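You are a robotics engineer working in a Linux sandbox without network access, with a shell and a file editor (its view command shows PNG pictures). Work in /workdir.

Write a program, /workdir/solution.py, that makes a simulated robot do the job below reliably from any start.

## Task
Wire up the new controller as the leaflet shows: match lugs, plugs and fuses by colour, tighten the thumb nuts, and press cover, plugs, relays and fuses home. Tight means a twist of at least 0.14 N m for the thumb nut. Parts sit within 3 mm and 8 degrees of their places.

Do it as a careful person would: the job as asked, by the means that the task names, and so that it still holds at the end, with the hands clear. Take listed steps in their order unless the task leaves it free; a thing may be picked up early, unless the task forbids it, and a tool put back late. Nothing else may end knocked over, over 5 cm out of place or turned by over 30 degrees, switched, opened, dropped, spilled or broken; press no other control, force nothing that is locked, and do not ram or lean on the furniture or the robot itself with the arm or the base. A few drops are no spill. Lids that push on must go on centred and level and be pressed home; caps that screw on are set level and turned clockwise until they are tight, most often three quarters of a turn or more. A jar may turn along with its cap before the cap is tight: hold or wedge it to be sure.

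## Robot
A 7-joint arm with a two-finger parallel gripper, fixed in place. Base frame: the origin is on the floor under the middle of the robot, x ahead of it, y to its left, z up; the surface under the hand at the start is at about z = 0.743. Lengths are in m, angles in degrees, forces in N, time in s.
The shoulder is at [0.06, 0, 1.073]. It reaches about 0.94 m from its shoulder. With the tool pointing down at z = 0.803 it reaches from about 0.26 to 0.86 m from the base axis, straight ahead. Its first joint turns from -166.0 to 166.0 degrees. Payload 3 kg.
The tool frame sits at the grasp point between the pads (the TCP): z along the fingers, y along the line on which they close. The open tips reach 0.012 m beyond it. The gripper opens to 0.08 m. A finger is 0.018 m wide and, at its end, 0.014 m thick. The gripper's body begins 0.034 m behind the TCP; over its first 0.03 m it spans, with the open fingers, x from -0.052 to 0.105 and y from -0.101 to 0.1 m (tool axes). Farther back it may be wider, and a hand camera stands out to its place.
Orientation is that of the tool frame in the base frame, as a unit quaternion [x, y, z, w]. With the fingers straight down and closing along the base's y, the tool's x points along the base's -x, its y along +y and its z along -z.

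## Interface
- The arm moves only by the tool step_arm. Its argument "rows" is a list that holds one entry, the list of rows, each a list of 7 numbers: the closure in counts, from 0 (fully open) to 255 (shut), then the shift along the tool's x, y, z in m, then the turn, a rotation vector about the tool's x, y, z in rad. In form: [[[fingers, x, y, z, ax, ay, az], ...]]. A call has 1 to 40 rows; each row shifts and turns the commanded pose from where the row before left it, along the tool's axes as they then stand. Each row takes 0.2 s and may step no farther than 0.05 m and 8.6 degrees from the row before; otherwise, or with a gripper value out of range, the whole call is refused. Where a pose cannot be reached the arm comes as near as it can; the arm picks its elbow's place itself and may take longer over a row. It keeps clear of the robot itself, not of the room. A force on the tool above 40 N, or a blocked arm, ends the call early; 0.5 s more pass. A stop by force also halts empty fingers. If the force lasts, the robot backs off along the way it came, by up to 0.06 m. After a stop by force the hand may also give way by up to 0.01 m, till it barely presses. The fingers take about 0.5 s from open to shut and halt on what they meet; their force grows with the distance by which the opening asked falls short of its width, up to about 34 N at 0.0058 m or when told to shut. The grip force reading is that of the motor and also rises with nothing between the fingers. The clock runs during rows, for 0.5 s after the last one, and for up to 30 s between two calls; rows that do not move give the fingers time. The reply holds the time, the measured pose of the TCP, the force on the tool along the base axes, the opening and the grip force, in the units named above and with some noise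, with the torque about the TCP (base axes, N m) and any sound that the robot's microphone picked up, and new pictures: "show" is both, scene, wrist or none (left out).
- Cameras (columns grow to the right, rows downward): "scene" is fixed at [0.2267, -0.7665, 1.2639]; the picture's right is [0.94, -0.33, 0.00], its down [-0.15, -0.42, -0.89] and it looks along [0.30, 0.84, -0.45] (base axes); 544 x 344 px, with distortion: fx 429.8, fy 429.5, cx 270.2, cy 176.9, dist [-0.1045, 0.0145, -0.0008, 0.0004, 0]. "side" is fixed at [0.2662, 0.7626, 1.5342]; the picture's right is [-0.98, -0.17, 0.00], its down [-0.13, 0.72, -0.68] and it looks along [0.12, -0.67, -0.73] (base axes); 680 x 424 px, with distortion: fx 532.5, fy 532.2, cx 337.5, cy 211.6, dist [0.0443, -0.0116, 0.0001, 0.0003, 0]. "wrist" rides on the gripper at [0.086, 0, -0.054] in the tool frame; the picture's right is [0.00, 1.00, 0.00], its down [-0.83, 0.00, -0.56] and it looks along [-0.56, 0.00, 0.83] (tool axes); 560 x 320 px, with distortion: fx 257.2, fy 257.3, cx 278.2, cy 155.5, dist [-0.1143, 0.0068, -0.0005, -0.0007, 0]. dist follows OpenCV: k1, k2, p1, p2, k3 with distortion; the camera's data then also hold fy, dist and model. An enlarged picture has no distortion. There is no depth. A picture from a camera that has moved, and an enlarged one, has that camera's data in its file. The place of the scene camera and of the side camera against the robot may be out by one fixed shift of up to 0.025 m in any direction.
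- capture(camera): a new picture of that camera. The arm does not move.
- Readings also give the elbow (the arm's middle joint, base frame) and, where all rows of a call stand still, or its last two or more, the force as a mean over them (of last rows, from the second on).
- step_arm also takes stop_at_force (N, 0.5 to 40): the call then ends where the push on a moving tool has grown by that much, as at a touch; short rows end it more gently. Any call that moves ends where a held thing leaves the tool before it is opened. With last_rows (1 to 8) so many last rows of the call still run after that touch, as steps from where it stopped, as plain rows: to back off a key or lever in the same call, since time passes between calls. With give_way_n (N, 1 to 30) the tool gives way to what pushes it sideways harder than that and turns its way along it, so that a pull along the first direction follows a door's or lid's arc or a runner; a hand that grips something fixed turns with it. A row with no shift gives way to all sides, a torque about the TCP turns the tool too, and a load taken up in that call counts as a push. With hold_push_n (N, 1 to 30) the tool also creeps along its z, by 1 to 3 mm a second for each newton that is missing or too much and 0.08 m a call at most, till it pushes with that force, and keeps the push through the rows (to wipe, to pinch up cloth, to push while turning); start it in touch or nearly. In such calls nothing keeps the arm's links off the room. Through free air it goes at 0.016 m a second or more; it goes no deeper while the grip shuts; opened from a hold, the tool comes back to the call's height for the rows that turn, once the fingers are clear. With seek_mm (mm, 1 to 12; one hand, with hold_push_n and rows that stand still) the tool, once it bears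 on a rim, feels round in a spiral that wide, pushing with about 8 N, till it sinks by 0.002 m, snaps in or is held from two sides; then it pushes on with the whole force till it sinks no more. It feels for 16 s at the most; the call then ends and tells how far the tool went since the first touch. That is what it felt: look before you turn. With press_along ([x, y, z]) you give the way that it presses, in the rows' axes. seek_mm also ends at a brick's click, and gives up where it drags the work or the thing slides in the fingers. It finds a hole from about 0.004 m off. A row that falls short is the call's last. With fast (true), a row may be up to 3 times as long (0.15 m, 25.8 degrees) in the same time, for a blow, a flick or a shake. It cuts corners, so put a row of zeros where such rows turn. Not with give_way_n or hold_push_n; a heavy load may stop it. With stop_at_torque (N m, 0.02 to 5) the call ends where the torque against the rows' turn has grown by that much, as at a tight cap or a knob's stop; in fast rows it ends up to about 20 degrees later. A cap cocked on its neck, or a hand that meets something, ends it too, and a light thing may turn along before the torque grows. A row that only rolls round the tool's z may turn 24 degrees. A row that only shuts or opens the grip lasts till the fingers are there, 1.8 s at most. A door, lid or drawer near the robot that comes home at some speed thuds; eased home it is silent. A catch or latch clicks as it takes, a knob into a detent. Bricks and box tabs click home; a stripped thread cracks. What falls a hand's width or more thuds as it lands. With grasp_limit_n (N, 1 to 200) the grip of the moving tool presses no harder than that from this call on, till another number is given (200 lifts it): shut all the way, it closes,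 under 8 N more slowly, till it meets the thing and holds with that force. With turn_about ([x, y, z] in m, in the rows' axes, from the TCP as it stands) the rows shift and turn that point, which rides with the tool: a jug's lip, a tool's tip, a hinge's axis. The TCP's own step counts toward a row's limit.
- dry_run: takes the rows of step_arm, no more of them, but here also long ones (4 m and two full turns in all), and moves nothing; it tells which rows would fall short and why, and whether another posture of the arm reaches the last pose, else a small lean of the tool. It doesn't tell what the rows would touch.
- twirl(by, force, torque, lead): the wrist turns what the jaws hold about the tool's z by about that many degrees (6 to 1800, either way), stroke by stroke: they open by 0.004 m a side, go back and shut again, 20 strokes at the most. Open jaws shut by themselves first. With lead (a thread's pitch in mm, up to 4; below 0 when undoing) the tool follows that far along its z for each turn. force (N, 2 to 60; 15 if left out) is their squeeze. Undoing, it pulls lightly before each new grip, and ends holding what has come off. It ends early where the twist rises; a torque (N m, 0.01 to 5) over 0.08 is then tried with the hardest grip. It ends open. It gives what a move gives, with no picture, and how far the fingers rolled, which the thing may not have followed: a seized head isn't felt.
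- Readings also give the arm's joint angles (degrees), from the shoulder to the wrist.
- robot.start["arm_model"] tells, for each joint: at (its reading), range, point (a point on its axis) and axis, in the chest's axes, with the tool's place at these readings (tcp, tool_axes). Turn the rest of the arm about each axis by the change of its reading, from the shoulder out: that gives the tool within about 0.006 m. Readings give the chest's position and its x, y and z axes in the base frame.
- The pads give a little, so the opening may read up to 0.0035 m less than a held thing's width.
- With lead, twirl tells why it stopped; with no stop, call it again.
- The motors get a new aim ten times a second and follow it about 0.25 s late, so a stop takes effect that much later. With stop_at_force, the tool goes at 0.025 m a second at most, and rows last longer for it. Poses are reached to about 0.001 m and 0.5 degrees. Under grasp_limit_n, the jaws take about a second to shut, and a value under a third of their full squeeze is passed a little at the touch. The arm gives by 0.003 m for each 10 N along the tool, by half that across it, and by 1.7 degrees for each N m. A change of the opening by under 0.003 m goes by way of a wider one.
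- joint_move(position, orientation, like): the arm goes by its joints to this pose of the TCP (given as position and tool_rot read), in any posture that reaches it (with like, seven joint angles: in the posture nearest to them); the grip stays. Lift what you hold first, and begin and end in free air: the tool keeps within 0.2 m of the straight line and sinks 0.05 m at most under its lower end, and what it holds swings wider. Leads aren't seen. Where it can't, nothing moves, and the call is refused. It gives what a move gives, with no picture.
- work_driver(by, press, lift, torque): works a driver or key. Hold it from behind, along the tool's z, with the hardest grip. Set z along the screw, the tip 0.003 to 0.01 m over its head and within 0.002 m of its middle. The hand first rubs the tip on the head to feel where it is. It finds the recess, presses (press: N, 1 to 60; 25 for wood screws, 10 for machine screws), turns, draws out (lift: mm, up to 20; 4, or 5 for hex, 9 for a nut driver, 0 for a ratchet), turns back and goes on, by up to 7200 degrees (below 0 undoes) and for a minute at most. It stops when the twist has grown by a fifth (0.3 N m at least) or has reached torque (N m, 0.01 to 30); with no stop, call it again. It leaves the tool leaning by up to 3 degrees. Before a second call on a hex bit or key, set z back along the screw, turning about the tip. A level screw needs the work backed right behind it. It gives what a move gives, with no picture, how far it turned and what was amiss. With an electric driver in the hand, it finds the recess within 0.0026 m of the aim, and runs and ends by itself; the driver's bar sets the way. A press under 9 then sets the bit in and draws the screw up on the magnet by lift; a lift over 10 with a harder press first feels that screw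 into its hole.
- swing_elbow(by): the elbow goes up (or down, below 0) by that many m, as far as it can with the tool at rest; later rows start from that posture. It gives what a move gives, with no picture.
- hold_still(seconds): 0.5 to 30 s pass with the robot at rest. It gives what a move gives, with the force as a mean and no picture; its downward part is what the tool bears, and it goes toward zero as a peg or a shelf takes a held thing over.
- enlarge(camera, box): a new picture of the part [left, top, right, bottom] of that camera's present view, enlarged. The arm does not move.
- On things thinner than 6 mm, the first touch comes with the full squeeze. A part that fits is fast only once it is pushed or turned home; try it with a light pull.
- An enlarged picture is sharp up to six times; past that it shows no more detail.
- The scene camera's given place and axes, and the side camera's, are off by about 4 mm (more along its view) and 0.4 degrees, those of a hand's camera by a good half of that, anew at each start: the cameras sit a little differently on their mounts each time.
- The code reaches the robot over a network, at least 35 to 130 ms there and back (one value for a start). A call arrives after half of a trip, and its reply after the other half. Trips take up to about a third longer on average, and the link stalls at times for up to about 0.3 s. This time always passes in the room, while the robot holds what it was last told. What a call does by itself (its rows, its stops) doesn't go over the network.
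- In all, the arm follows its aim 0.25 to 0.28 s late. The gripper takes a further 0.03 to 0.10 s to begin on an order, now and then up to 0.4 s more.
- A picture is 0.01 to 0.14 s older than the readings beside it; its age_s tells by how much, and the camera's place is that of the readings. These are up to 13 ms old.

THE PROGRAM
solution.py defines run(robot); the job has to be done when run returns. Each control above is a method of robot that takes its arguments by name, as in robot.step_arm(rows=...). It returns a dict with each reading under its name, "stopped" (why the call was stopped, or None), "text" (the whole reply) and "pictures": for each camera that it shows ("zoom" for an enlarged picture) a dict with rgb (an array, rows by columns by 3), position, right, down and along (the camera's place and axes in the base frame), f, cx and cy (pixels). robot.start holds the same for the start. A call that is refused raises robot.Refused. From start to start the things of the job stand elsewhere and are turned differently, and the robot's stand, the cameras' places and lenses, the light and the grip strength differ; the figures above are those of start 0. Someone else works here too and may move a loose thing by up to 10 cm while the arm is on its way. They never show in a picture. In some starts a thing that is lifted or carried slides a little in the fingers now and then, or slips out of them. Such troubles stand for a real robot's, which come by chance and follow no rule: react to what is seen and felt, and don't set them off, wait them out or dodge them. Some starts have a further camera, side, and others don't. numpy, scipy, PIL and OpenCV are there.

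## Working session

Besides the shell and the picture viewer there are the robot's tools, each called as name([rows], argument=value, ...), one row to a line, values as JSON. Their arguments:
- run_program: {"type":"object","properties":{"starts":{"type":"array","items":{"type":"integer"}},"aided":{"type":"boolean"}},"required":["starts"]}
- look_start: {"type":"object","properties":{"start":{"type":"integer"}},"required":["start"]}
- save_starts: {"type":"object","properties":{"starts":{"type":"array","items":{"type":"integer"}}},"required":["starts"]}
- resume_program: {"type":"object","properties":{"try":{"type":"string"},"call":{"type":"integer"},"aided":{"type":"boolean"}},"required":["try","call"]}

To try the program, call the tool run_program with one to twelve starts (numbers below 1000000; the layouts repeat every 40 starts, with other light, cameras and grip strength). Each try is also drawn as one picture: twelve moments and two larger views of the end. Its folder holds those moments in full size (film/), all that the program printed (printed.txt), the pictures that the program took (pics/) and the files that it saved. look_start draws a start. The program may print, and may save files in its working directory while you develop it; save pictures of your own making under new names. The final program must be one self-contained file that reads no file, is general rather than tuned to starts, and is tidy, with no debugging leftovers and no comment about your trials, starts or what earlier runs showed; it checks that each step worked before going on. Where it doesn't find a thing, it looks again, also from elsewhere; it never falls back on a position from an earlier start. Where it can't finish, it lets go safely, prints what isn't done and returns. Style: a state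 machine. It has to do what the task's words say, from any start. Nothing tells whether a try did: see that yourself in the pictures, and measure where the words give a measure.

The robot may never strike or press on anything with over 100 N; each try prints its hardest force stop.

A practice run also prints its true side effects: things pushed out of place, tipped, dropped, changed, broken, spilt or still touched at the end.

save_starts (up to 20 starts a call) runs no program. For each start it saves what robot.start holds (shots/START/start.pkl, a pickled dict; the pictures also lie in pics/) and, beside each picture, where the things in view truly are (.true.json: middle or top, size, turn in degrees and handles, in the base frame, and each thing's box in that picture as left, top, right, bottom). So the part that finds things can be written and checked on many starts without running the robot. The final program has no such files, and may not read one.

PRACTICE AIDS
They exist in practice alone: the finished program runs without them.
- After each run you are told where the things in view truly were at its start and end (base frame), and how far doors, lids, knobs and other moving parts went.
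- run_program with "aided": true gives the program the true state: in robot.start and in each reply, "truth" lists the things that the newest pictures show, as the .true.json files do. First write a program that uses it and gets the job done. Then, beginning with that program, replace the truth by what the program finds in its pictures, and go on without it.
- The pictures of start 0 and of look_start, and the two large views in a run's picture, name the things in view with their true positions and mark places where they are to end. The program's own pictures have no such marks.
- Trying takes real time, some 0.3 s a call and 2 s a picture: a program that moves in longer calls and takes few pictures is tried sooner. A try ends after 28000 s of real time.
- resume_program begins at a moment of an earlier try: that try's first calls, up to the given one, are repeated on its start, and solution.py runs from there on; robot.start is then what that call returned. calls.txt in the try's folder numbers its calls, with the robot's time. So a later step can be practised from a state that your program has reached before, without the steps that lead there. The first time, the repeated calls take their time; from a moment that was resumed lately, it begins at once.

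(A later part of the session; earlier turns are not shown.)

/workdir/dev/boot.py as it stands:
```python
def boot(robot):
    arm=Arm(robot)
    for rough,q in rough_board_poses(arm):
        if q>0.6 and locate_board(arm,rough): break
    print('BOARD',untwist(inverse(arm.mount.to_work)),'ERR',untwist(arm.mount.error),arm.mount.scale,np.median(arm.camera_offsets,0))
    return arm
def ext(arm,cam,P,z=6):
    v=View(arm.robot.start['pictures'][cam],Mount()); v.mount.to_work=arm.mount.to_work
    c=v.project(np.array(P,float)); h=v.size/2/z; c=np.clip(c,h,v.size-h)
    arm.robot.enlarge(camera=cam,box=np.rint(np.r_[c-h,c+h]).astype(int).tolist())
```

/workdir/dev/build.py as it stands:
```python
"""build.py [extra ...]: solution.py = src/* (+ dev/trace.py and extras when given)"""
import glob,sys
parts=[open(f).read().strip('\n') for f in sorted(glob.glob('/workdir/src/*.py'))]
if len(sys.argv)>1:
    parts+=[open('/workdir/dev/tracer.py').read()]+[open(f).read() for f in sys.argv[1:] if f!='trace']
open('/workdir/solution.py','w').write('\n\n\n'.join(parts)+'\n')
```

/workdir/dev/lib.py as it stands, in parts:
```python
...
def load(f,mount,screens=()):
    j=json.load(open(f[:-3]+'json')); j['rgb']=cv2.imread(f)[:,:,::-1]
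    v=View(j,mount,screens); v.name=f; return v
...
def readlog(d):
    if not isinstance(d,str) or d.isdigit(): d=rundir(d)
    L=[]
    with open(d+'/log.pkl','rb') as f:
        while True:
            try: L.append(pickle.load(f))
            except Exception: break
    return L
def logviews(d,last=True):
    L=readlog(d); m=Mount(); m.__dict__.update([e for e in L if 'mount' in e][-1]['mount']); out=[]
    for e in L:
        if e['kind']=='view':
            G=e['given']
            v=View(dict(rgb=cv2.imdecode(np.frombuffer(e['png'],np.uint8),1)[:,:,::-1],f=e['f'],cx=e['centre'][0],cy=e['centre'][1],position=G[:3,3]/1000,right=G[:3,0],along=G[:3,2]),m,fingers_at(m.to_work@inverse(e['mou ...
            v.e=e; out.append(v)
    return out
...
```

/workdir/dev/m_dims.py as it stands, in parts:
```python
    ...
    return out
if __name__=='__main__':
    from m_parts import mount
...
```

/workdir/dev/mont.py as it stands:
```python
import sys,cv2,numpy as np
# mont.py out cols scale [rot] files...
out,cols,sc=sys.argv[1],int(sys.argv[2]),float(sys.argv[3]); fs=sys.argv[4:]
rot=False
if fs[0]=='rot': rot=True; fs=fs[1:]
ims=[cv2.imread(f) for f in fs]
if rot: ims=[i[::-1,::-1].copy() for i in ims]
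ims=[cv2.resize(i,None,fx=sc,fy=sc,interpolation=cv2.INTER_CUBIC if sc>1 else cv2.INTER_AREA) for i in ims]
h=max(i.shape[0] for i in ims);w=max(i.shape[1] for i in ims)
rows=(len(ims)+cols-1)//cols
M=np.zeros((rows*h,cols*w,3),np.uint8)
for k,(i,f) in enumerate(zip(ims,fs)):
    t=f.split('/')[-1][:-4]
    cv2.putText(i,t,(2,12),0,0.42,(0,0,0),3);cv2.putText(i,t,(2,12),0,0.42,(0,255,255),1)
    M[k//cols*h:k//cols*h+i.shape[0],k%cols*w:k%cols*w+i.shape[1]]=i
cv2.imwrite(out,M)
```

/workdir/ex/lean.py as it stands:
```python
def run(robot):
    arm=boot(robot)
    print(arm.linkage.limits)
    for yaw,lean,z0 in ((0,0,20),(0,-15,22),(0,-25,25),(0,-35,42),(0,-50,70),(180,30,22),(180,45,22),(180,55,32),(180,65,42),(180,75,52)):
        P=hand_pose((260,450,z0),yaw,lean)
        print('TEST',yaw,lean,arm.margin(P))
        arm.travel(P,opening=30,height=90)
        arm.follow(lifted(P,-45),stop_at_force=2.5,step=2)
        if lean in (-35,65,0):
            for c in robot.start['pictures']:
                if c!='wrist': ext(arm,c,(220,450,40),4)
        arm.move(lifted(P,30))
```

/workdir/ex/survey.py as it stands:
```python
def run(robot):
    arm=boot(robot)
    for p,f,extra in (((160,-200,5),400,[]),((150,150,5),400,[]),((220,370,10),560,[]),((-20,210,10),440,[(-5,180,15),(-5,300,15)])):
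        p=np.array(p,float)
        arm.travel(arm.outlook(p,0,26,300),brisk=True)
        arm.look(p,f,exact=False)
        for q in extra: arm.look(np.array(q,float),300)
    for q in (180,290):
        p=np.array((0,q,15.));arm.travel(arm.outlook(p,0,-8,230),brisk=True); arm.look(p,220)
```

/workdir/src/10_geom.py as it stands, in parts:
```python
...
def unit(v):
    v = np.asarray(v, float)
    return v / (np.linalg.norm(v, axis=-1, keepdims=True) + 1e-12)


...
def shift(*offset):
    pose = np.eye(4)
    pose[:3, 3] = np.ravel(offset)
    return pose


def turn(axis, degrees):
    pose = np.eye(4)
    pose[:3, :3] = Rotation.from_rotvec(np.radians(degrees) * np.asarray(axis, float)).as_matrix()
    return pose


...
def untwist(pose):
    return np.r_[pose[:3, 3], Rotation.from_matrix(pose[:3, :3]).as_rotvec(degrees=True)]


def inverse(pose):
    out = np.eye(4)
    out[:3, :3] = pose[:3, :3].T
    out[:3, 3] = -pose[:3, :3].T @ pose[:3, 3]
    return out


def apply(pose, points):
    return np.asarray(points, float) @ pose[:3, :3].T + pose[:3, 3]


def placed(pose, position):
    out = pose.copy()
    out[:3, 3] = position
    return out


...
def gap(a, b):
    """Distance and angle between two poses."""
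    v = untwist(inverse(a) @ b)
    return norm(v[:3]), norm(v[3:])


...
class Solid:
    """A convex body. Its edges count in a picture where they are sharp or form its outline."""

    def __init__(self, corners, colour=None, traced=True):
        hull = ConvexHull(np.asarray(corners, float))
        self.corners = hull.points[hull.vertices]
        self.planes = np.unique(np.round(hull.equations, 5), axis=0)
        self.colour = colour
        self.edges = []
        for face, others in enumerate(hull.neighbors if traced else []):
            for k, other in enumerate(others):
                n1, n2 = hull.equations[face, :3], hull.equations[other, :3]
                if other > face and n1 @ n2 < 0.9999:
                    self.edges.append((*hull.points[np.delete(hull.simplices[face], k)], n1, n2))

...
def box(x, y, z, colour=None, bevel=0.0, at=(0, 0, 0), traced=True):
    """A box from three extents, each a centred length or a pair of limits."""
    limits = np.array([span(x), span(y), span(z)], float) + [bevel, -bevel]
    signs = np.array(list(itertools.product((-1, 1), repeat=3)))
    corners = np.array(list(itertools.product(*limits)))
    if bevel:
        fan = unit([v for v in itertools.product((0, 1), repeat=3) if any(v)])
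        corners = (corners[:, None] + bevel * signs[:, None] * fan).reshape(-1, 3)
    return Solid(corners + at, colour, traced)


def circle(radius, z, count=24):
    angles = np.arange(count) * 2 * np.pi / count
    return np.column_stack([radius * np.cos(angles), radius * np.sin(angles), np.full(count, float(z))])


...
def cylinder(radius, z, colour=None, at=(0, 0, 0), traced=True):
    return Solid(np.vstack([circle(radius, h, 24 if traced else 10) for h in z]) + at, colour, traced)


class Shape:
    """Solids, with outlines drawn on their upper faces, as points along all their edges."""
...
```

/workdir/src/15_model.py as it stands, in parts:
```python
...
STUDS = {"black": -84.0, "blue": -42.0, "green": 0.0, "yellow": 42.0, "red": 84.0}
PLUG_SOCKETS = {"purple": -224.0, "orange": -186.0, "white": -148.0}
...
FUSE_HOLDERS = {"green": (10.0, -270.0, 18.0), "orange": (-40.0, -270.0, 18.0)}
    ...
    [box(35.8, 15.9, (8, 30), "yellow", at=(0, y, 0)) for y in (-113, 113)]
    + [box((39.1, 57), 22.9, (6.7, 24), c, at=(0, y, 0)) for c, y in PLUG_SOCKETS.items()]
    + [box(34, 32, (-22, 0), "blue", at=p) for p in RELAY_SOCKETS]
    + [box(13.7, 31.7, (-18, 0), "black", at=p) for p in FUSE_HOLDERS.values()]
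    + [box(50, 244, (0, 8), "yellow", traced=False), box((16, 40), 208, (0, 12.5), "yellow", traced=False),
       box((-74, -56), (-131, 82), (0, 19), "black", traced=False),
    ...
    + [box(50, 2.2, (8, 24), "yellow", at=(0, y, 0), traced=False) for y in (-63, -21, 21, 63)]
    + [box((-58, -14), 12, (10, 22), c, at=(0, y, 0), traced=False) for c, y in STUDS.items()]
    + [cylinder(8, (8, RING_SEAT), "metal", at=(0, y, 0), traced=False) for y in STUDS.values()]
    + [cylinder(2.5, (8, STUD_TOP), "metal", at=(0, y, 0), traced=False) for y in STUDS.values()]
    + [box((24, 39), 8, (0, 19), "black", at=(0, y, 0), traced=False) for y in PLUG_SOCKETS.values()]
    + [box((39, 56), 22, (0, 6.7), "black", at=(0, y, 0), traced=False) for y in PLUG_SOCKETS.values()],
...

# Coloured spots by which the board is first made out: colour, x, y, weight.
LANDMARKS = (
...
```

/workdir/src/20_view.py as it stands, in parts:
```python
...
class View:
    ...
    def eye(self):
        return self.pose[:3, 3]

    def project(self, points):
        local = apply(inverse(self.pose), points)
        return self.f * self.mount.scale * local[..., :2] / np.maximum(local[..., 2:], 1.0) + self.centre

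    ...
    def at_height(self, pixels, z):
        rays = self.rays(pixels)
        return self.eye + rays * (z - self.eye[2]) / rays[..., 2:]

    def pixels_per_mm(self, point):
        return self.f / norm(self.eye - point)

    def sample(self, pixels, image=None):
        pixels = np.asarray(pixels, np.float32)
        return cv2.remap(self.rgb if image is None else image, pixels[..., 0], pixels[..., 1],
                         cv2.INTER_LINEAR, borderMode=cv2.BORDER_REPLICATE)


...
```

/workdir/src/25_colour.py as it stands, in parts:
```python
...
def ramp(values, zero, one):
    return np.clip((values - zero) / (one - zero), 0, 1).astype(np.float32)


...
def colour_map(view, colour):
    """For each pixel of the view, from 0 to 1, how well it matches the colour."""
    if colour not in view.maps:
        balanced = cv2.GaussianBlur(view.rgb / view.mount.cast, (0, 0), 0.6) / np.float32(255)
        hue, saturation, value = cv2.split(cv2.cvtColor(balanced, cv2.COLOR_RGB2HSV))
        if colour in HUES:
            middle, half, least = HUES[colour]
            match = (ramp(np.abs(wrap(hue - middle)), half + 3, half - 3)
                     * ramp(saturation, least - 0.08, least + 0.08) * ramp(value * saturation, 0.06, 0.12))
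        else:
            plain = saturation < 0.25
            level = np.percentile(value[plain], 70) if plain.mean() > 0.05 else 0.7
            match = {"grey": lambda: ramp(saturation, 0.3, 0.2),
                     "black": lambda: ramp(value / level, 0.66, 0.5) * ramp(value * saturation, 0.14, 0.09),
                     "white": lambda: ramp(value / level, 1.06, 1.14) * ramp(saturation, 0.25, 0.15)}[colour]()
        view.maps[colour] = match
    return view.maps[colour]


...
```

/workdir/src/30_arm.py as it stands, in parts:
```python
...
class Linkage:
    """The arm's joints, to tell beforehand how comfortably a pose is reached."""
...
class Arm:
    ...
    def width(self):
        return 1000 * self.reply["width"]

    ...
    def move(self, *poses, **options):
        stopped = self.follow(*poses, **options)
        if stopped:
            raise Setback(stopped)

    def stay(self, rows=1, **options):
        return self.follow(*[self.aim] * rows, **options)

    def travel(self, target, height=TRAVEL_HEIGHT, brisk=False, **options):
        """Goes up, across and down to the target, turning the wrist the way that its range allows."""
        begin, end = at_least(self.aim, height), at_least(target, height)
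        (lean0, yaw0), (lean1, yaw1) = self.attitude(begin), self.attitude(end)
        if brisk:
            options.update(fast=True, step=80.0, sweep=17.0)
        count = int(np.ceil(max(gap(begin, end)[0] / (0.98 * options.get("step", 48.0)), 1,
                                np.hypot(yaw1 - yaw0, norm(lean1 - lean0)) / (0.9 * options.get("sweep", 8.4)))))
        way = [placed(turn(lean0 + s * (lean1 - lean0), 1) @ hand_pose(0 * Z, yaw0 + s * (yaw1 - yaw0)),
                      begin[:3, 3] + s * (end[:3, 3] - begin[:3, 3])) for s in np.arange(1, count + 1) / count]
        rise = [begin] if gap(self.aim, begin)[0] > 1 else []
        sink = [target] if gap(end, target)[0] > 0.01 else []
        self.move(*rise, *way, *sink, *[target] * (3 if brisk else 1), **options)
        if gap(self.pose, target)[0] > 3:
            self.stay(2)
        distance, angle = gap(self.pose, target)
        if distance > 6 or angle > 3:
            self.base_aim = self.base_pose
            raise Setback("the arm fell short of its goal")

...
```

View /tmp/m.png

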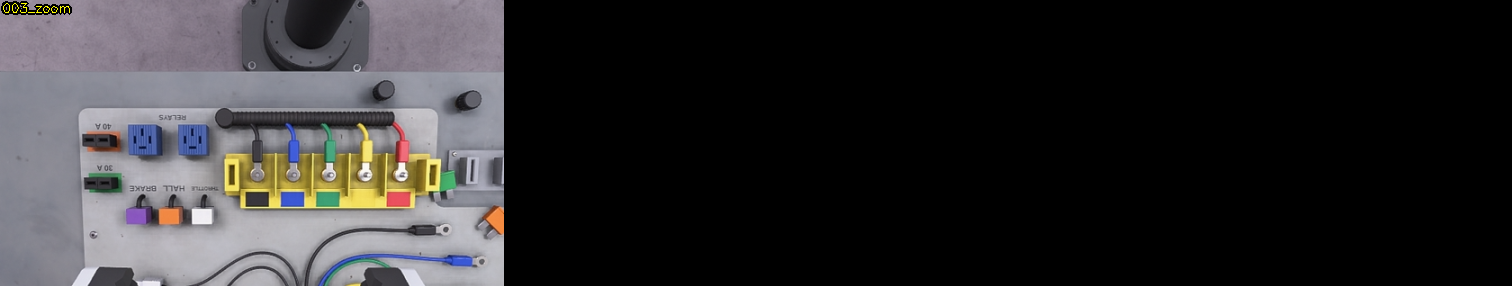

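```bash
cd /workdir && cut -c1-300 runs/011_start32/trace.txt; cut -c1-130 runs/010_start32/trace.txt; cd dev; python3 - <<'E'
from lib import *
for e in readlog('/workdir/runs/011_start32'):
    if e['kind']=='move': print(e['n'],e['reply']['joint angles'],untwist(inverse(e['aim'])@e['pose']))
d=pickle.load(open('/workdir/shots/32/start.pkl','rb')); print(d['arm_model']['range'])
E
```

```text
  #1 t4 travel<locate_board<boot p[ 68.5 -79.9 264.3] y-0 l30 d[-4.   0.1 -0.1] F[-0.4 -0.6 -0.6] w80.2/0 mean force: [0.44, 0.08, -1.07]
  #2 t5 travel<locate_board<boot p[ 68.5 -79.8 264.2] y-0 l30 d[-4.   0.2 -0.2] F[ 0.4 -0.6 -0.2] w80.2/0 mean force: [-0.27, 0.07, -0.1]
  #3 view 0 locate_board<boot at [  0. -80.  15.]
  #4 t7 travel<locate_board<boot p[ 99.7   1.8 121.7] y-0 l45 d[-5.3  1.8 -2.2] F[ 0.6  0.5 -0.8] w80.2/0 mean force: [0.32, 0.35, -0.14]
  #5 t8 travel<locate_board<boot p[ 99.3   1.7 122.1] y-0 l45 d[-5.7  1.7 -1.8] F[-0.   0.6 -0.1] w80.2/0 mean force: [0.31, -0.12, -0.06]
  #1 t3 travel<locate_board<boot p[ 69.  -80.2 263.9] y-0 l30 d[-3.5 -0.2 -0.5] F[-0.3 -0.5 -0.7] w80.2/0 
  #2 view 0 locate_board<boot at [  0. -80.  15.]
  #3 t5 travel<locate_board<boot p[103.    1.4 122.3] y0 l45 d[-1.9  1.4 -1.6] F[ 0.  -0.3  0.2] w80.2/0 
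  #4 view 1 locate_board<boot at [10  0 15]
  #5 t7 travel<locate_board<boot p[ 14.9  80.1 109.9] y-75 l0 d[-1.3  0.7 -0.2] F[ 0.  -0.7  0.4] w80.2/0 
  #7 t8 look<locate_board<boot p[ 15.3  79.7 109.9] y-75 l0 d[-0.9  0.3 -0.2] F[-0.3  1.2 -0.8] w80.2/0 mean force: [-0.07, -0.13,
  #8 view 2 locate_board<boot at [12 95 20]
  #9 t10 travel<locate_board<boot p[  -4.2 -190.   127.5] y0 l8 d[-1.6  0.  -0.6] F[-0.6  0.4  1. ] w80.2/0 
  #10 view 3 locate_board<boot at [   5 -190   20]
  #11 t12 travel<locate_board<boot p[   5.5 -183.3  109.8] y90 l0 d[ 0.5  0.5 -0.3] F[ 0.6 -0.9  1.1] w80.2/0 
  #12 view 4 locate_board<boot at [   5 -200   20]
  #13 t14 travel<locate_board<boot p[ -1.2 156.5 104.1] y105 l30 d[2.2 3.7 4.2] F[-0.7 -0.8 -0.4] w80.2/0 
1 [11.8, 13.3, -33.1, 111.5, -3.7, 85.3, -21.1] [ 3.44  0.1   2.12 -0.    0.02 -0.  ]
2 [11.8, 13.3, -33.0, 111.5, -3.7, 85.3, -21.1] [ 3.39  0.2   2.2  -0.    0.02 -0.  ]
4 [11.2, 41.4, -23.9, 93.0, 6.1, 93.1, -15.6] [ 2.14  1.78  5.3  -0.15  0.03  0.12]
5 [11.2, 41.4, -23.9, 93.0, 6.1, 93.2, -15.6] [ 2.71  1.68  5.3  -0.15  0.03  0.12]
[[-164.0, 164.0], [-99.0, 99.0], [-164.0, 164.0], [6.0, 174.0], [-164.0, 164.0], [-33.0, 179.0], [-209.0, 119.0]]
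```

```bash
cd /workdir && python3 - <<'E'
import re
s=open('src/30_arm.py').read()
s=s.replace('''        self.move(*rise, *way, *sink, *[target] * (3 if brisk else 1), **options)
        if gap(self.pose, target)[0] > 3:
            self.stay(2)
''','''        self.move(*rise, *way, *sink, target, **options)
''').replace(", brisk=False","").replace('''        if brisk:
            options.update(fast=True, step=80.0, sweep=17.0)
''','')
open('src/30_arm.py','w').write(s)
E
sed -i 's/, *brisk=True//' src/40_site.py ex/survey.py; python3 dev/build.py dev/boot.py ex/lean.py
```

```text
(no output)
```

run_program(starts=[32])

```text
start 32: the program ran to its end; ended at 81 s after 50 calls; force stops 0; side effects: none; picture: runs/012_start32/film.png
truly, at the start (base frame, m): red power lug middle [0.702, 0.101, 0.748], turned -86.0 degrees; yellow power lug middle [0.657, 0.114, 0.748], turned -91.0 degrees; green power lug middle [0.622, 0.079, 0.748], turned -92.0 degrees; blue power lug middle [0.581, 0.074, 0.748], turned -93.0 degrees; black power lug middle [0.542, 0.028, 0.748], turned -88.0 degrees; thumb nut middle [0.405, 0.206, 0.75], turned -89.0 degrees; thumb nut middle [0.367, 0.209, 0.75], turned 173.0 degrees; thumb nut middle [0.363, 0.163, 0.75], turned -80.0 degrees; thumb nut middle [0.388, 0.063, 0.75], turned 177.0 degrees; thumb nut middle [0.377, -0.037, 0.75], turned 51.0 degrees; terminal cover middle [0.662, 0.218, 0.752], turned 4.0 degrees; white throttle plug middle [0.614, -0.315, 0.749], turned -4.0 degrees; orange hall plug middle [0.657, -0.32, 0.749], turned -6.0 degrees; purple brake plug middle [0.732, -0.351, 0.749], turned -1.0 degrees; power relay middle [0.486, 0.29, 0.754], turned 39.0 degrees; power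 relay middle [0.47, 0.163, 0.765], turned -90.0 degrees
truly, at the end (base frame, m): red power lug middle [0.702, 0.101, 0.748], turned -86.0 degrees; yellow power lug middle [0.657, 0.114, 0.748], turned -91.0 degrees; green power lug middle [0.622, 0.079, 0.748], turned -92.0 degrees; blue power lug middle [0.581, 0.074, 0.748], turned -93.0 degrees; black power lug middle [0.542, 0.028, 0.748], turned -88.0 degrees; thumb nut middle [0.405, 0.206, 0.75], turned -89.0 degrees; thumb nut middle [0.367, 0.209, 0.75], turned 173.0 degrees; thumb nut middle [0.363, 0.163, 0.75], turned -80.0 degrees; thumb nut middle [0.388, 0.063, 0.75], turned 177.0 degrees; thumb nut middle [0.377, -0.037, 0.75], turned 51.0 degrees; terminal cover middle [0.662, 0.218, 0.752], turned 4.0 degrees; white throttle plug middle [0.614, -0.315, 0.749], turned -4.0 degrees; orange hall plug middle [0.657, -0.32, 0.749], turned -6.0 degrees; purple brake plug middle [0.732, -0.351, 0.749], turned -1.0 degrees; power relay middle [0.486, 0.29, 0.754], turned 39.0 degrees; power relay middle [0.47, 0.163, 0.765], turned -90.0 degrees
```

```bash
cd /workdir && grep -v view runs/012_start32/trace.txt | cut -c1-120; python3 dev/mont.py /tmp/m.png 3 0.75 $(ls runs/012_start32/pics/*zoom.png | tail -n 6)
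```

```text
  #1 t4 travel<locate_board<boot p[ 72.6 -82.  266.2] y0 l30 d[ 0.1 -2.   1.8] F[-0.4 -0.6 -0.6] w80.2/0 
  #3 t6 travel<locate_board<boot p[105.7   0.4 122.8] y-0 l45 d[ 0.7  0.4 -1.1] F[ 0.  -0.3  0.3] w80.2/0 
  #5 t10 travel<locate_board<boot p[ 15.7  78.6 111.2] y-75 l0 d[-0.5 -0.8  1.2] F[ 0.  -0.8  0.5] w80.2/0 
  #7 t12 travel<locate_board<boot p[  -1.5 -189.5  127.1] y-0 l8 d[ 1.1  0.5 -0.9] F[-0.2 -0.3  0.6] w80.2/0 
  #9 t13 look<locate_board<boot p[  -1.7 -189.6  128.3] y-0 l8 d[0.9 0.4 0.3] F[-0.6  0.1 -0.5] w80.2/0 mean force: [-0.
  #11 t17 travel<locate_board<boot p[   4.6 -185.4  110.6] y90 l0 d[-0.4 -1.6  0.6] F[-0.6  0.7  0.9] w80.2/0 
  #13 t19 travel<locate_board<boot p[ -2.4 150.8 101.8] y105 l30 d[ 1.  -2.   1.9] F[-0.1  0.5  0.5] w80.2/0 
BOARD [474.97 -99.75 742.9    0.     0.     0.01] ERR [ 0.82  2.06  1.47 -0.07  0.02 -0.09] 1.000121933795341 [ 0.92 -0.
[[-164.  164.]
 [ -99.   99.]
 [-164.  164.]
 [   6.  174.]
 [-164.  164.]
 [ -33.  179.]
 [-209.  119.]]
TEST 0 0 34.99910635695747
  #15 t24 travel p[259.2 446.6  21.2] y-0 l0 d[-0.8 -3.4  1.2] F[-0.6  0.9  0.4] w30.0/0 
  #16 t26  p[260.7 449.3   9.3] y-0 l0 d[0. 0. 0.] F[-0.4  0.1  0.3] w30.0/0 stopped in row 8: the force on the tool cha
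  #19 t27  p[259.3 448.8  49. ] y-0 l0 d[-0.7 -1.2 -1. ] F[-1.   0.2 -1.5] w30.0/0 
TEST 0 -15 42.16072646351277
  #20 t29 travel p[260.9 449.7  21.8] y-0 l15 d[ 0.9 -0.3 -0.2] F[-0.4 -0.4  0. ] w30.0/0 
  #21 t31  p[260.2 449.8  11.3] y-0 l15 d[0. 0. 0.] F[-3.1 -0.5  1.2] w30.0/0 stopped in row 8: the force on the tool ch
  #22 t32  p[259.1 450.2  51.4] y-0 l15 d[-0.9  0.2 -0.6] F[-0.8  0.1 -0.1] w30.0/0 
TEST 0 -25 43.660765003381776
  #23 t34 travel p[258.5 449.5  26.9] y-0 l25 d[-1.5 -0.5  1.9] F[ 0.3 -0.7 -0.3] w30.0/0 
  #24 t36  p[259.6 450.   12.2] y-0 l25 d[0. 0. 0.] F[-2.  -0.8  3. ] w30.0/0 stopped in row 8: the force on the tool ch
  #25 t37  p[259.9 449.8  56. ] y-0 l25 d[-0.1 -0.2  1. ] F[-0.1  0.2  0.6] w30.0/0 
TEST 0 -35 41.521917295593454
  #26 t38 travel p[260.2 451.4  43.1] y-0 l35 d[0.2 1.4 1.1] F[1.2 0.2 0.3] w30.0/0 
  #27 t43  p[260.3 450.5  12.4] y-0 l35 d[0. 0. 0.] F[-0.1  0.9 -0.7] w30.0/0 stopped in row 18: the force on the tool c
  #30 t44  p[259.6 449.4  70.7] y0 l35 d[-0.4 -0.6 -1.3] F[ 0.   0.9 -1.3] w30.0/0 
TEST 0 -50 -6.186526543573194
  #31 t45 travel p[260.6 449.5  69.4] y0 l50 d[ 0.6 -0.5 -0.6] F[-0.6  0.   0.9] w30.0/0 
  #32 t50  p[260.9 449.3  38.7] y0 l50 d[0. 0. 0.] F[-0.1 -0.6  1. ] w30.0/0 stopped in row 18: the force on the tool ch
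  #33 t51  p[259.5 448.2  99.1] y0 l50 d[-0.5 -1.8 -0.9] F[ 0.9 -0.   0.2] w30.0/0 
TEST 180 30 43.13803503897541
  #34 t57 travel p[259.1 449.8  20.2] y180 l30 d[-0.9 -0.2 -1.8] F[ 0.7  0.1 -0.3] w30.0/0 
  #35 t59  p[259.5 450.3  12.4] y180 l30 d[0. 0. 0.] F[-0.3 -1.1  0.6] w29.9/0 stopped in row 7: the force on the tool c
  #36 t60  p[261.3 448.7  53. ] y180 l30 d[ 1.3 -1.3  1. ] F[-0.  -0.3 -0.3] w30.0/0 
TEST 180 45 39.402550454626045
  #37 t62 travel p[259.9 448.9  21.9] y180 l45 d[-0.1 -1.1 -0.1] F[-0.2  0.2 -0.7] w30.0/0 
  #38 t64  p[259.7 449.8  12.3] y180 l45 d[0. 0. 0.] F[-1.5 -0.7  0.9] w30.0/0 stopped in row 8: the force on the tool c
  #39 t64  p[261.  449.7  50.1] y180 l45 d[ 1.  -0.3 -1.9] F[ 0.8  0.2 -1.1] w30.0/0 
TEST 180 55 40.95544082172528
  #40 t66 travel p[261.3 449.9  30. ] y180 l55 d[ 1.3 -0.1 -2. ] F[ 0.3 -0.2 -0.6] w30.0/0 
  #41 t69  p[260.1 449.4  13.8] y180 l55 d[0. 0. 0.] F[-0.2 -0.8  0.9] w30.0/0 stopped in row 11: the force on the tool 
  #42 t70  p[260.7 449.9  61.6] y180 l55 d[ 0.7 -0.1 -0.4] F[ 0.4 -0.5  0.1] w30.0/0 
TEST 180 65 41.5378332829755
  #43 t72 travel p[259.5 451.8  42.6] y180 l65 d[-0.5  1.8  0.6] F[ 0.4 -0.5 -0.2] w30.0/0 
  #44 t75  p[260.4 451.2  24.9] y180 l65 d[0. 0. 0.] F[-0.6 -0.6 -0.5] w30.0/0 stopped in row 11: the force on the tool 
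  #47 t76  p[259.7 448.8  71.4] y180 l65 d[-0.3 -1.2 -0.6] F[-0.1  0.6 -0.3] w30.0/0 
TEST 180 75 34.74754546943899
  #48 t77 travel p[258.1 447.8  53.5] y180 l75 d[-1.9 -2.2  1.5] F[ 0.5 -0.1 -0.2] w30.0/0 
  #49 t80  p[259.6 450.2  35.9] y180 l75 d[0. 0. 0.] F[-0.6  1.2 -0.8] w30.0/0 stopped in row 10: the force on the tool 
  #50 t81  p[259.2 449.7  81.1] y180 l75 d[-0.8 -0.3 -0.9] F[-0.1 -0.3  0.3] w30.0/0 
```

View /tmp/m.png

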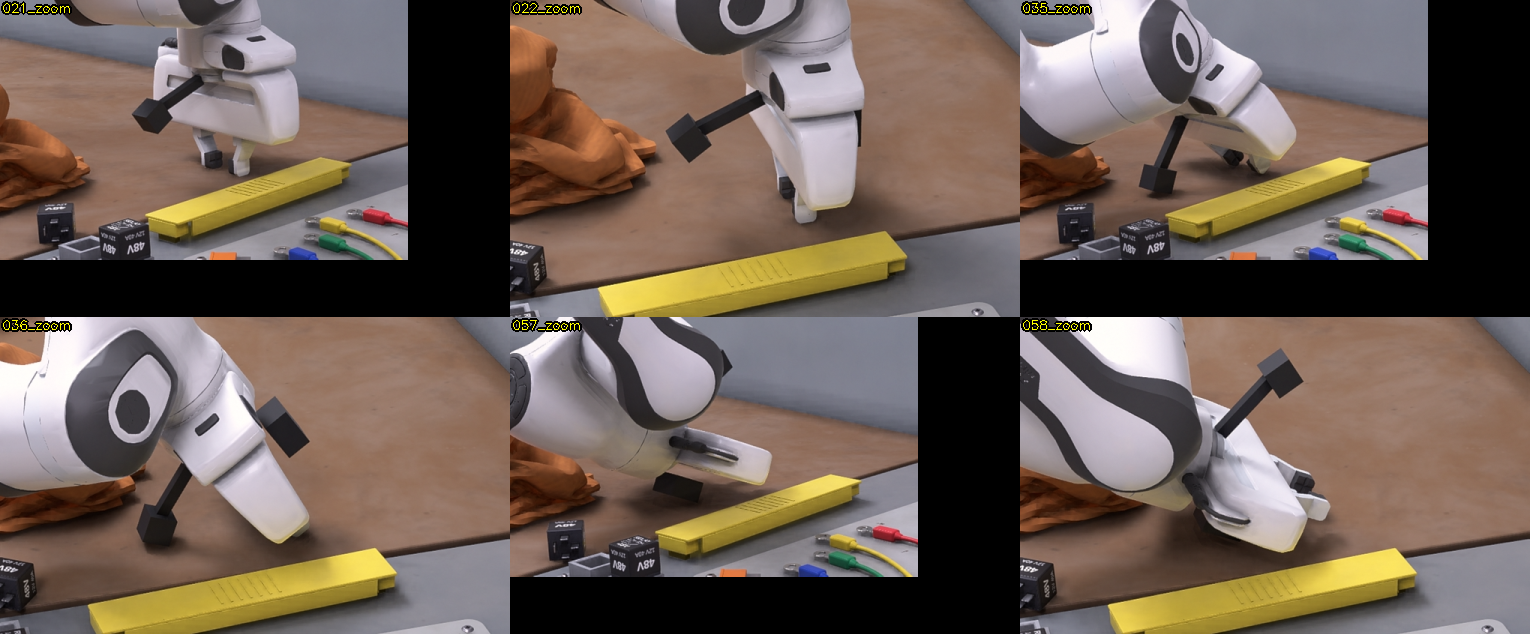

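```bash
cd /workdir/dev; python3 - <<'E'
from lib import *
d=pickle.load(open('/workdir/shots/32/start.pkl','rb')); L=Linkage(d)
print(L.points.round(0),L.axes.round(2),L.tool[:3,3])
def pts(q):
    T=np.eye(4);o=[]
    for p,a,dq in zip(L.points,L.axes,q-L.rest):
        o.append(apply(T,p)); T=T@shift(p)@turn(a,dq)@shift(-p)
    return np.array(o)
for e in readlog('/workdir/runs/012_start32'):
    if e['kind']=='move' and e['reply']['stopped']: 
        q=np.array(e['reply']['joint angles']); print(e['n'],q,(apply(e['mount']['to_work'],pts(q))[4:]-[260,450,0]).round(0).tolist())
E
```

```text
[[  60.    0. 1073.]
 [  60.    0. 1073.]
 [   3.  -44. 1381.]
 [  66.    7. 1399.]
 [ 357.  240. 1277.]
 [ 357.  240. 1277.]
 [ 426.  295. 1170.]] [[ 0.    0.    1.  ]
 [-0.61  0.79  0.  ]
 [-0.18 -0.14  0.97]
 [-0.63  0.78 -0.  ]
 [ 0.67  0.54 -0.5 ]
 [-0.62  0.78  0.  ]
 [ 0.    0.   -1.  ]] [ 425.8  294.8 1069.9]
16 [ 34.   65.4 -10.4  63.4  12.1  52.4  22.1] [[-80.0, -34.0, 216.0], [-80.0, -34.0, 216.0], [1.0, -1.0, 109.0]]
21 [ 39.6  59.5 -14.1  80.3   8.1  28.5  27.1] [[-129.0, -40.0, 191.0], [-129.0, -40.0, 191.0], [-25.0, -0.0, 108.0]]
24 [ 44.8  59.3 -19.1  87.    4.6  14.9  33.4] [[-155.0, -47.0, 169.0], [-155.0, -47.0, 169.0], [-43.0, 1.0, 103.0]]
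27 [ 51.6  62.2 -26.8  91.    3.1   2.7  41. ] [[-173.0, -57.0, 143.0], [-173.0, -57.0, 143.0], [-57.0, 1.0, 94.0]]
32 [ 65.3  69.4 -42.6  96.1   7.9 -10.4  50.5] [[-193.0, -69.0, 130.0], [-193.0, -69.0, 130.0], [-75.0, -1.0, 103.0]]
35 [  24.    57.2    2.4   84.7  -55.5   17.5 -104.5] [[-124.0, -84.0, 181.0], [-124.0, -84.0, 181.0], [-50.0, 1.0, 99.0]]
38 [ 40.   59.7 -19.4  82.7 -83.9   7.4 -63.2] [[-118.0, -79.0, 187.0], [-118.0, -79.0, 187.0], [-71.0, 0.0, 83.0]]
41 [  46.1   61.   -24.5   81.3 -108.9   13.   -33.2] [[-127.0, -49.0, 193.0], [-127.0, -49.0, 193.0], [-81.0, -1.0, 71.0]]
44 [  49.4   59.8  -24.2   84.7 -120.9   24.3  -20.1] [[-152.0, -28.0, 188.0], [-152.0, -28.0, 188.0], [-91.0, 2.0, 67.0]]
49 [  52.6   59.6  -24.6   88.8 -126.7   37.   -12.4] [[-178.0, -19.0, 171.0], [-178.0, -19.0, 171.0], [-97.0, -1.0, 61.0]]
```

```bash
cd /workdir
cat > src/16_parts.py <<'E'
# --------------------------------------------------------------------------- the shapes of the loose parts

def strain_relief(x):
    return Solid(apply(shift(x, 0, 0) @ turn(Y, -90), np.vstack([circle(3.6, 0, 8), circle(2.5, 6, 8)])), traced=False)


# Lug: origin in the middle of the sleeve, x towards the ring.
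RING = np.array([27.0, 0.0, 0.0])
LUG = Shape([box(26.1, 11.2, 11, bevel=1.8), cylinder(7.6, (-1, 1.1), at=RING), box((13, 21), 7.8, 2), strain_relief(-13)],
            [circle(3.5, 1.1) + RING], spacing=0.9)

# Plug: origin in the middle of the body, x towards the nose.
PLUG = Shape([box(22, 20, 13, bevel=1.0), box((9, 21), 15.3, 8.5, bevel=1.0), strain_relief(-11)], spacing=0.9)

# Thumb nut: origin in the middle of its foot.
NUT = Shape([cylinder(10.1, (6, 19.7)), cylinder(6.0, (0, 6), traced=False)], spacing=0.9)

# Cover: origin in the middle of its top, x along it.
COVER = Shape([box(242, 44, (-2.5, 0), bevel=0.8), box(202, 42, (-17, -2.5), traced=False)]
              + [box(16, 36, (-17, -2.5), at=(x, 0, 0), traced=False) for x in (-113, 113)]
              + [box(5, 22, (-24, -17), at=(x, 0, 0), traced=False) for x in (-113, 113)], spacing=2.5)

# Relay: origin in the middle of the case, pins down, x towards the pin that stands crosswise.
RELAY = Shape([box(30.3, 28.3, (-11.5, 14.2), bevel=1.2), box(30.6, 28.6, (-14.2, -11.5)),
               box(0.8, 6.3, (-25.5, -14), at=(8.6, 0, 0))]
              + [box(6.3, 0.8, (-25.5, -14), at=p) for p in ((-8.6, 0, 0), (0, 8.6, 0), (0, -8.6, 0))])

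# Fuse: origin in the middle of the body, blades down, x along its width.
FUSE = Shape([box(28.8, 7.9, (-11, 9.3), bevel=0.8), box(29.4, 8.7, (9.3, 11), bevel=0.5)]
             + [box(8, 0.8, (-23, -11), at=(x, 0, 0)) for x in (-8, 8)], spacing=0.9)
E
python3 - <<'E'
import re
s=open('src/10_geom.py').read()
s=s.replace("corners, colour=None, traced=True","corners, traced=True").replace("        self.colour = colour\n","").replace("colour=None, ","").replace(", colour, traced",", traced")
open('src/10_geom.py','w').write(s)
s=open('src/15_model.py').read()
a,b=s.split('# Coloured spots')
a=re.sub(r'\), ("(yellow|blue|black|metal)"|c), (at=|traced)',r'), \3',a)
a=a.replace('for c, y in PLUG_SOCKETS.items()]','for y in PLUG_SOCKETS.values()]').replace('traced=False) for c, y in STUDS.items()]','traced=False) for y in STUDS.values()]')
a=a.replace('262.0','263.0').replace('319.0','320.0')
open('src/15_model.py','w').write(a+'# Coloured spots'+b)
s=open('src/25_colour.py').read()
s=s.replace('ramp(value / level, 0.66, 0.5)','ramp(value / level, 0.85, 0.25)').replace('ramp(value / level, 1.06, 1.14)','ramp(value / level, 0.95, 1.3)')
open('src/25_colour.py','w').write(s)
E
cat > src/27_search.py <<'E'
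# --------------------------------------------------------------------------- silhouettes

CHANCE = np.random.default_rng(1)


def patches(view, colour, thickness, count):
    """Where on the bench the view shows patches of the colour that are about so thick."""
    sigma = thickness / 2.5 * view.f / view.eye[2]
    shrink = min(1.0, 3.0 / sigma)
    small = cv2.resize(colour_map(view, colour), None, fx=shrink, fy=shrink, interpolation=cv2.INTER_AREA)
    strength = cv2.GaussianBlur(small, (0, 0), sigma * shrink) - 0.7 * cv2.GaussianBlur(small, (0, 0), 3 * sigma * shrink)
    rows, columns = np.nonzero((strength >= cv2.dilate(strength, np.ones((7, 7)))) & (strength > 0.12))
    order = np.argsort(-strength[rows, columns])[:count]
    return view.at_height((np.column_stack([columns, rows])[order] + 0.5) / shrink - 0.5, 10.0)


def silhouette_scores(blob, colour, views, poses, band):
    """For each pose, from 0 to 1, how well the blob's outline parts the colour from its surroundings."""
    outward = band * unit(blob.n1 + blob.n2)
    points = np.vstack([blob.points - outward, blob.points + outward]) @ poses[:, :3, :3].transpose(0, 2, 1)
    points += poses[:, None, :3, 3]
    total = 0.0
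    for view in views:
        eyes = np.einsum("nji,nj->ni", poses[:, :3, :3], view.eye - poses[:, :3, 3])
        rim = (eyes @ blob.n1.T > (blob.points * blob.n1).sum(axis=1)) != (eyes @ blob.n2.T > (blob.points * blob.n2).sum(axis=1))
        inner, outer = np.split(view.sample(view.project(points), colour_map(view, colour)), 2, axis=1)
        contrast = 0.8 * ramp(inner - outer, 0.03, 0.25) + 0.2 * (inner - outer)
        total = total + (contrast * rim).sum(axis=1) / np.maximum(rim.sum(axis=1), 1)
    return total / len(views)


def scattered(poses, count, spread):
    """`count` copies of each pose, shifted and turned on the spot by chance; the first stays as it is."""
    out = np.repeat(poses, count, axis=0)
    noise = CHANCE.normal(size=(len(out), 6)) * spread
    noise[::count] = 0
    out[:, :3, 3] += noise[:, :3]
    out[:, :3, :3] = Rotation.from_rotvec(noise[:, 3:], degrees=True).as_matrix() @ out[:, :3, :3]
    return out


def climb(blob, colour, views, poses, spread, band, keep):
    """Improves the best of the poses in ever finer random steps. Gives the best one and its score."""
    poses = poses[np.argsort(-silhouette_scores(blob, colour, views, poses, band))[:keep]]
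    finest = max(0.8, 1.8 / min(view.pixels_per_mm(poses[0, :3, 3]) for view in views))
    for share in np.geomspace(1.0, 0.35 * finest / band, 12):
        poses = scattered(poses, 24, share * np.asarray(spread))
        scores = silhouette_scores(blob, colour, views, poses, max(finest, share * band)).reshape(-1, 24)
        poses = poses[24 * np.arange(len(scores)) + scores.argmax(axis=1)]
    return poses[scores.max(axis=1).argmax()], float(scores.max())
E
cat > dev/t_find.py <<'E'
from lib import *
import time
K={'lug':(Shape([box(26,10,10)],spacing=3),11,[5.5]),'plug':(Shape([Solid(np.vstack([box(22,20,12).corners,box((9,21),15,8).corners]))],spacing=4),20,[6.5]),
'nut':(Shape([Solid(np.vstack([circle(10.5,z,12) for z in (6,19.7)]))],spacing=5),21,[-3]),'cover':(Shape([box(242,44,(-3,0))],spacing=8),44,[21]),
'relay':(Shape([box(29.5,28.5,28.5)],spacing=6),29,[11,28]),'fuse':(Shape([box(29,8,22)],spacing=4),12,None)}
def find(v,kind,col):
    blob,th,zs=K[kind]
    rests=[shift(0,0,z) for z in zs] if zs else [shift(0,0,25),shift(0,0,3)@turn(X,90),shift(0,0,12)@turn(X,45),shift(0,0,12)@turn(Y,90)]
    size=np.ptp(blob.corners,axis=0).max(); out=[]
    for p in patches(v,col,th,25):
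        ray=p-v.eye
        base=np.array([placed(r,v.eye+ray*(r[2,3]+blob.corners[:,2].mean()-v.eye[2])/ray[2]-Z*blob.corners[:,2].mean()) for r in rests])
        P=scattered(base,int(12*size),(size/6,size/6,0,0,0,180))
        out.append(climb(blob,col,[v],P,(th/5,th/5,0,0,0,25*th/size),th/3,4))
    return sorted(out,key=lambda o:-o[1])
if __name__=='__main__':
  for s in (0,3,4,9,16,19,30):
    V=[v for v in logviews(f'/workdir/runs/010_start{s}') if 'locate' not in v.e['where']]; t=time.time(); o=f'{s}: '
    for i,kind,cols,n in ((0,'plug',PLUG_SOCKETS,2),(1,'lug',STUDS,2),(2,'cover',['yellow'],1),(3,'nut',['black'],7),(3,'relay',['black'],4),(3,'fuse',FUSE_HOLDERS,2)):
        o+=f' {kind} '+' '.join('/'.join(f'{q*100:.0f}' for T,q in find(V[i],kind,c)[:n]) for c in cols)
    print(o,round(time.time()-t))
E
cd dev; python3 t_find.py
```

```text
0:  plug 90/63 93/66 81/68 lug 80/72 93/52 93/55 90/65 95/73 cover 96 nut 91/91/90/90/89/74/70 relay 64/60/58/49 fuse 98/81 98/54 2
3:  plug 89/60 87/59 87/67 lug 83/73 86/46 93/45 93/55 81/52 cover 87 nut 92/92/91/91/91/74/69 relay 65/47/47/46 fuse 100/100 55/28 1
4:  plug 89/60 84/68 83/66 lug 85/73 89/46 93/50 93/59 95/52 cover 80 nut 92/92/92/91/91/76/69 relay 66/58/51/51 fuse 100/100 99/43 1
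9:  plug 91/64 95/71 76/71 lug 75/73 93/52 92/63 82/56 88/72 cover 96 nut 92/91/91/90/75/69/68 relay 73/66/65/59 fuse 100/100 98 2
16:  plug 90/60 89/60 82/69 lug 79/74 93/53 89/62 88/77 92/70 cover 93 nut 93/92/92/92/90/75/69 relay 77/63/59/52 fuse 100/90 99 1
19:  plug 90/64 95/65 88/68 lug 77/74 79/79 85/65 73/68 78/73 cover 95 nut 91/91/91/91/90/75/69 relay 60/57/53/52 fuse 100/87 98/98 2
30:  plug 88/60 85/59 81/68 lug 82/80 93/54 90/59 90/71 84/73 cover 90 nut 91/91/91/91/91/71/71 relay 56/54/49/49 fuse 99/99 95/95 2
```

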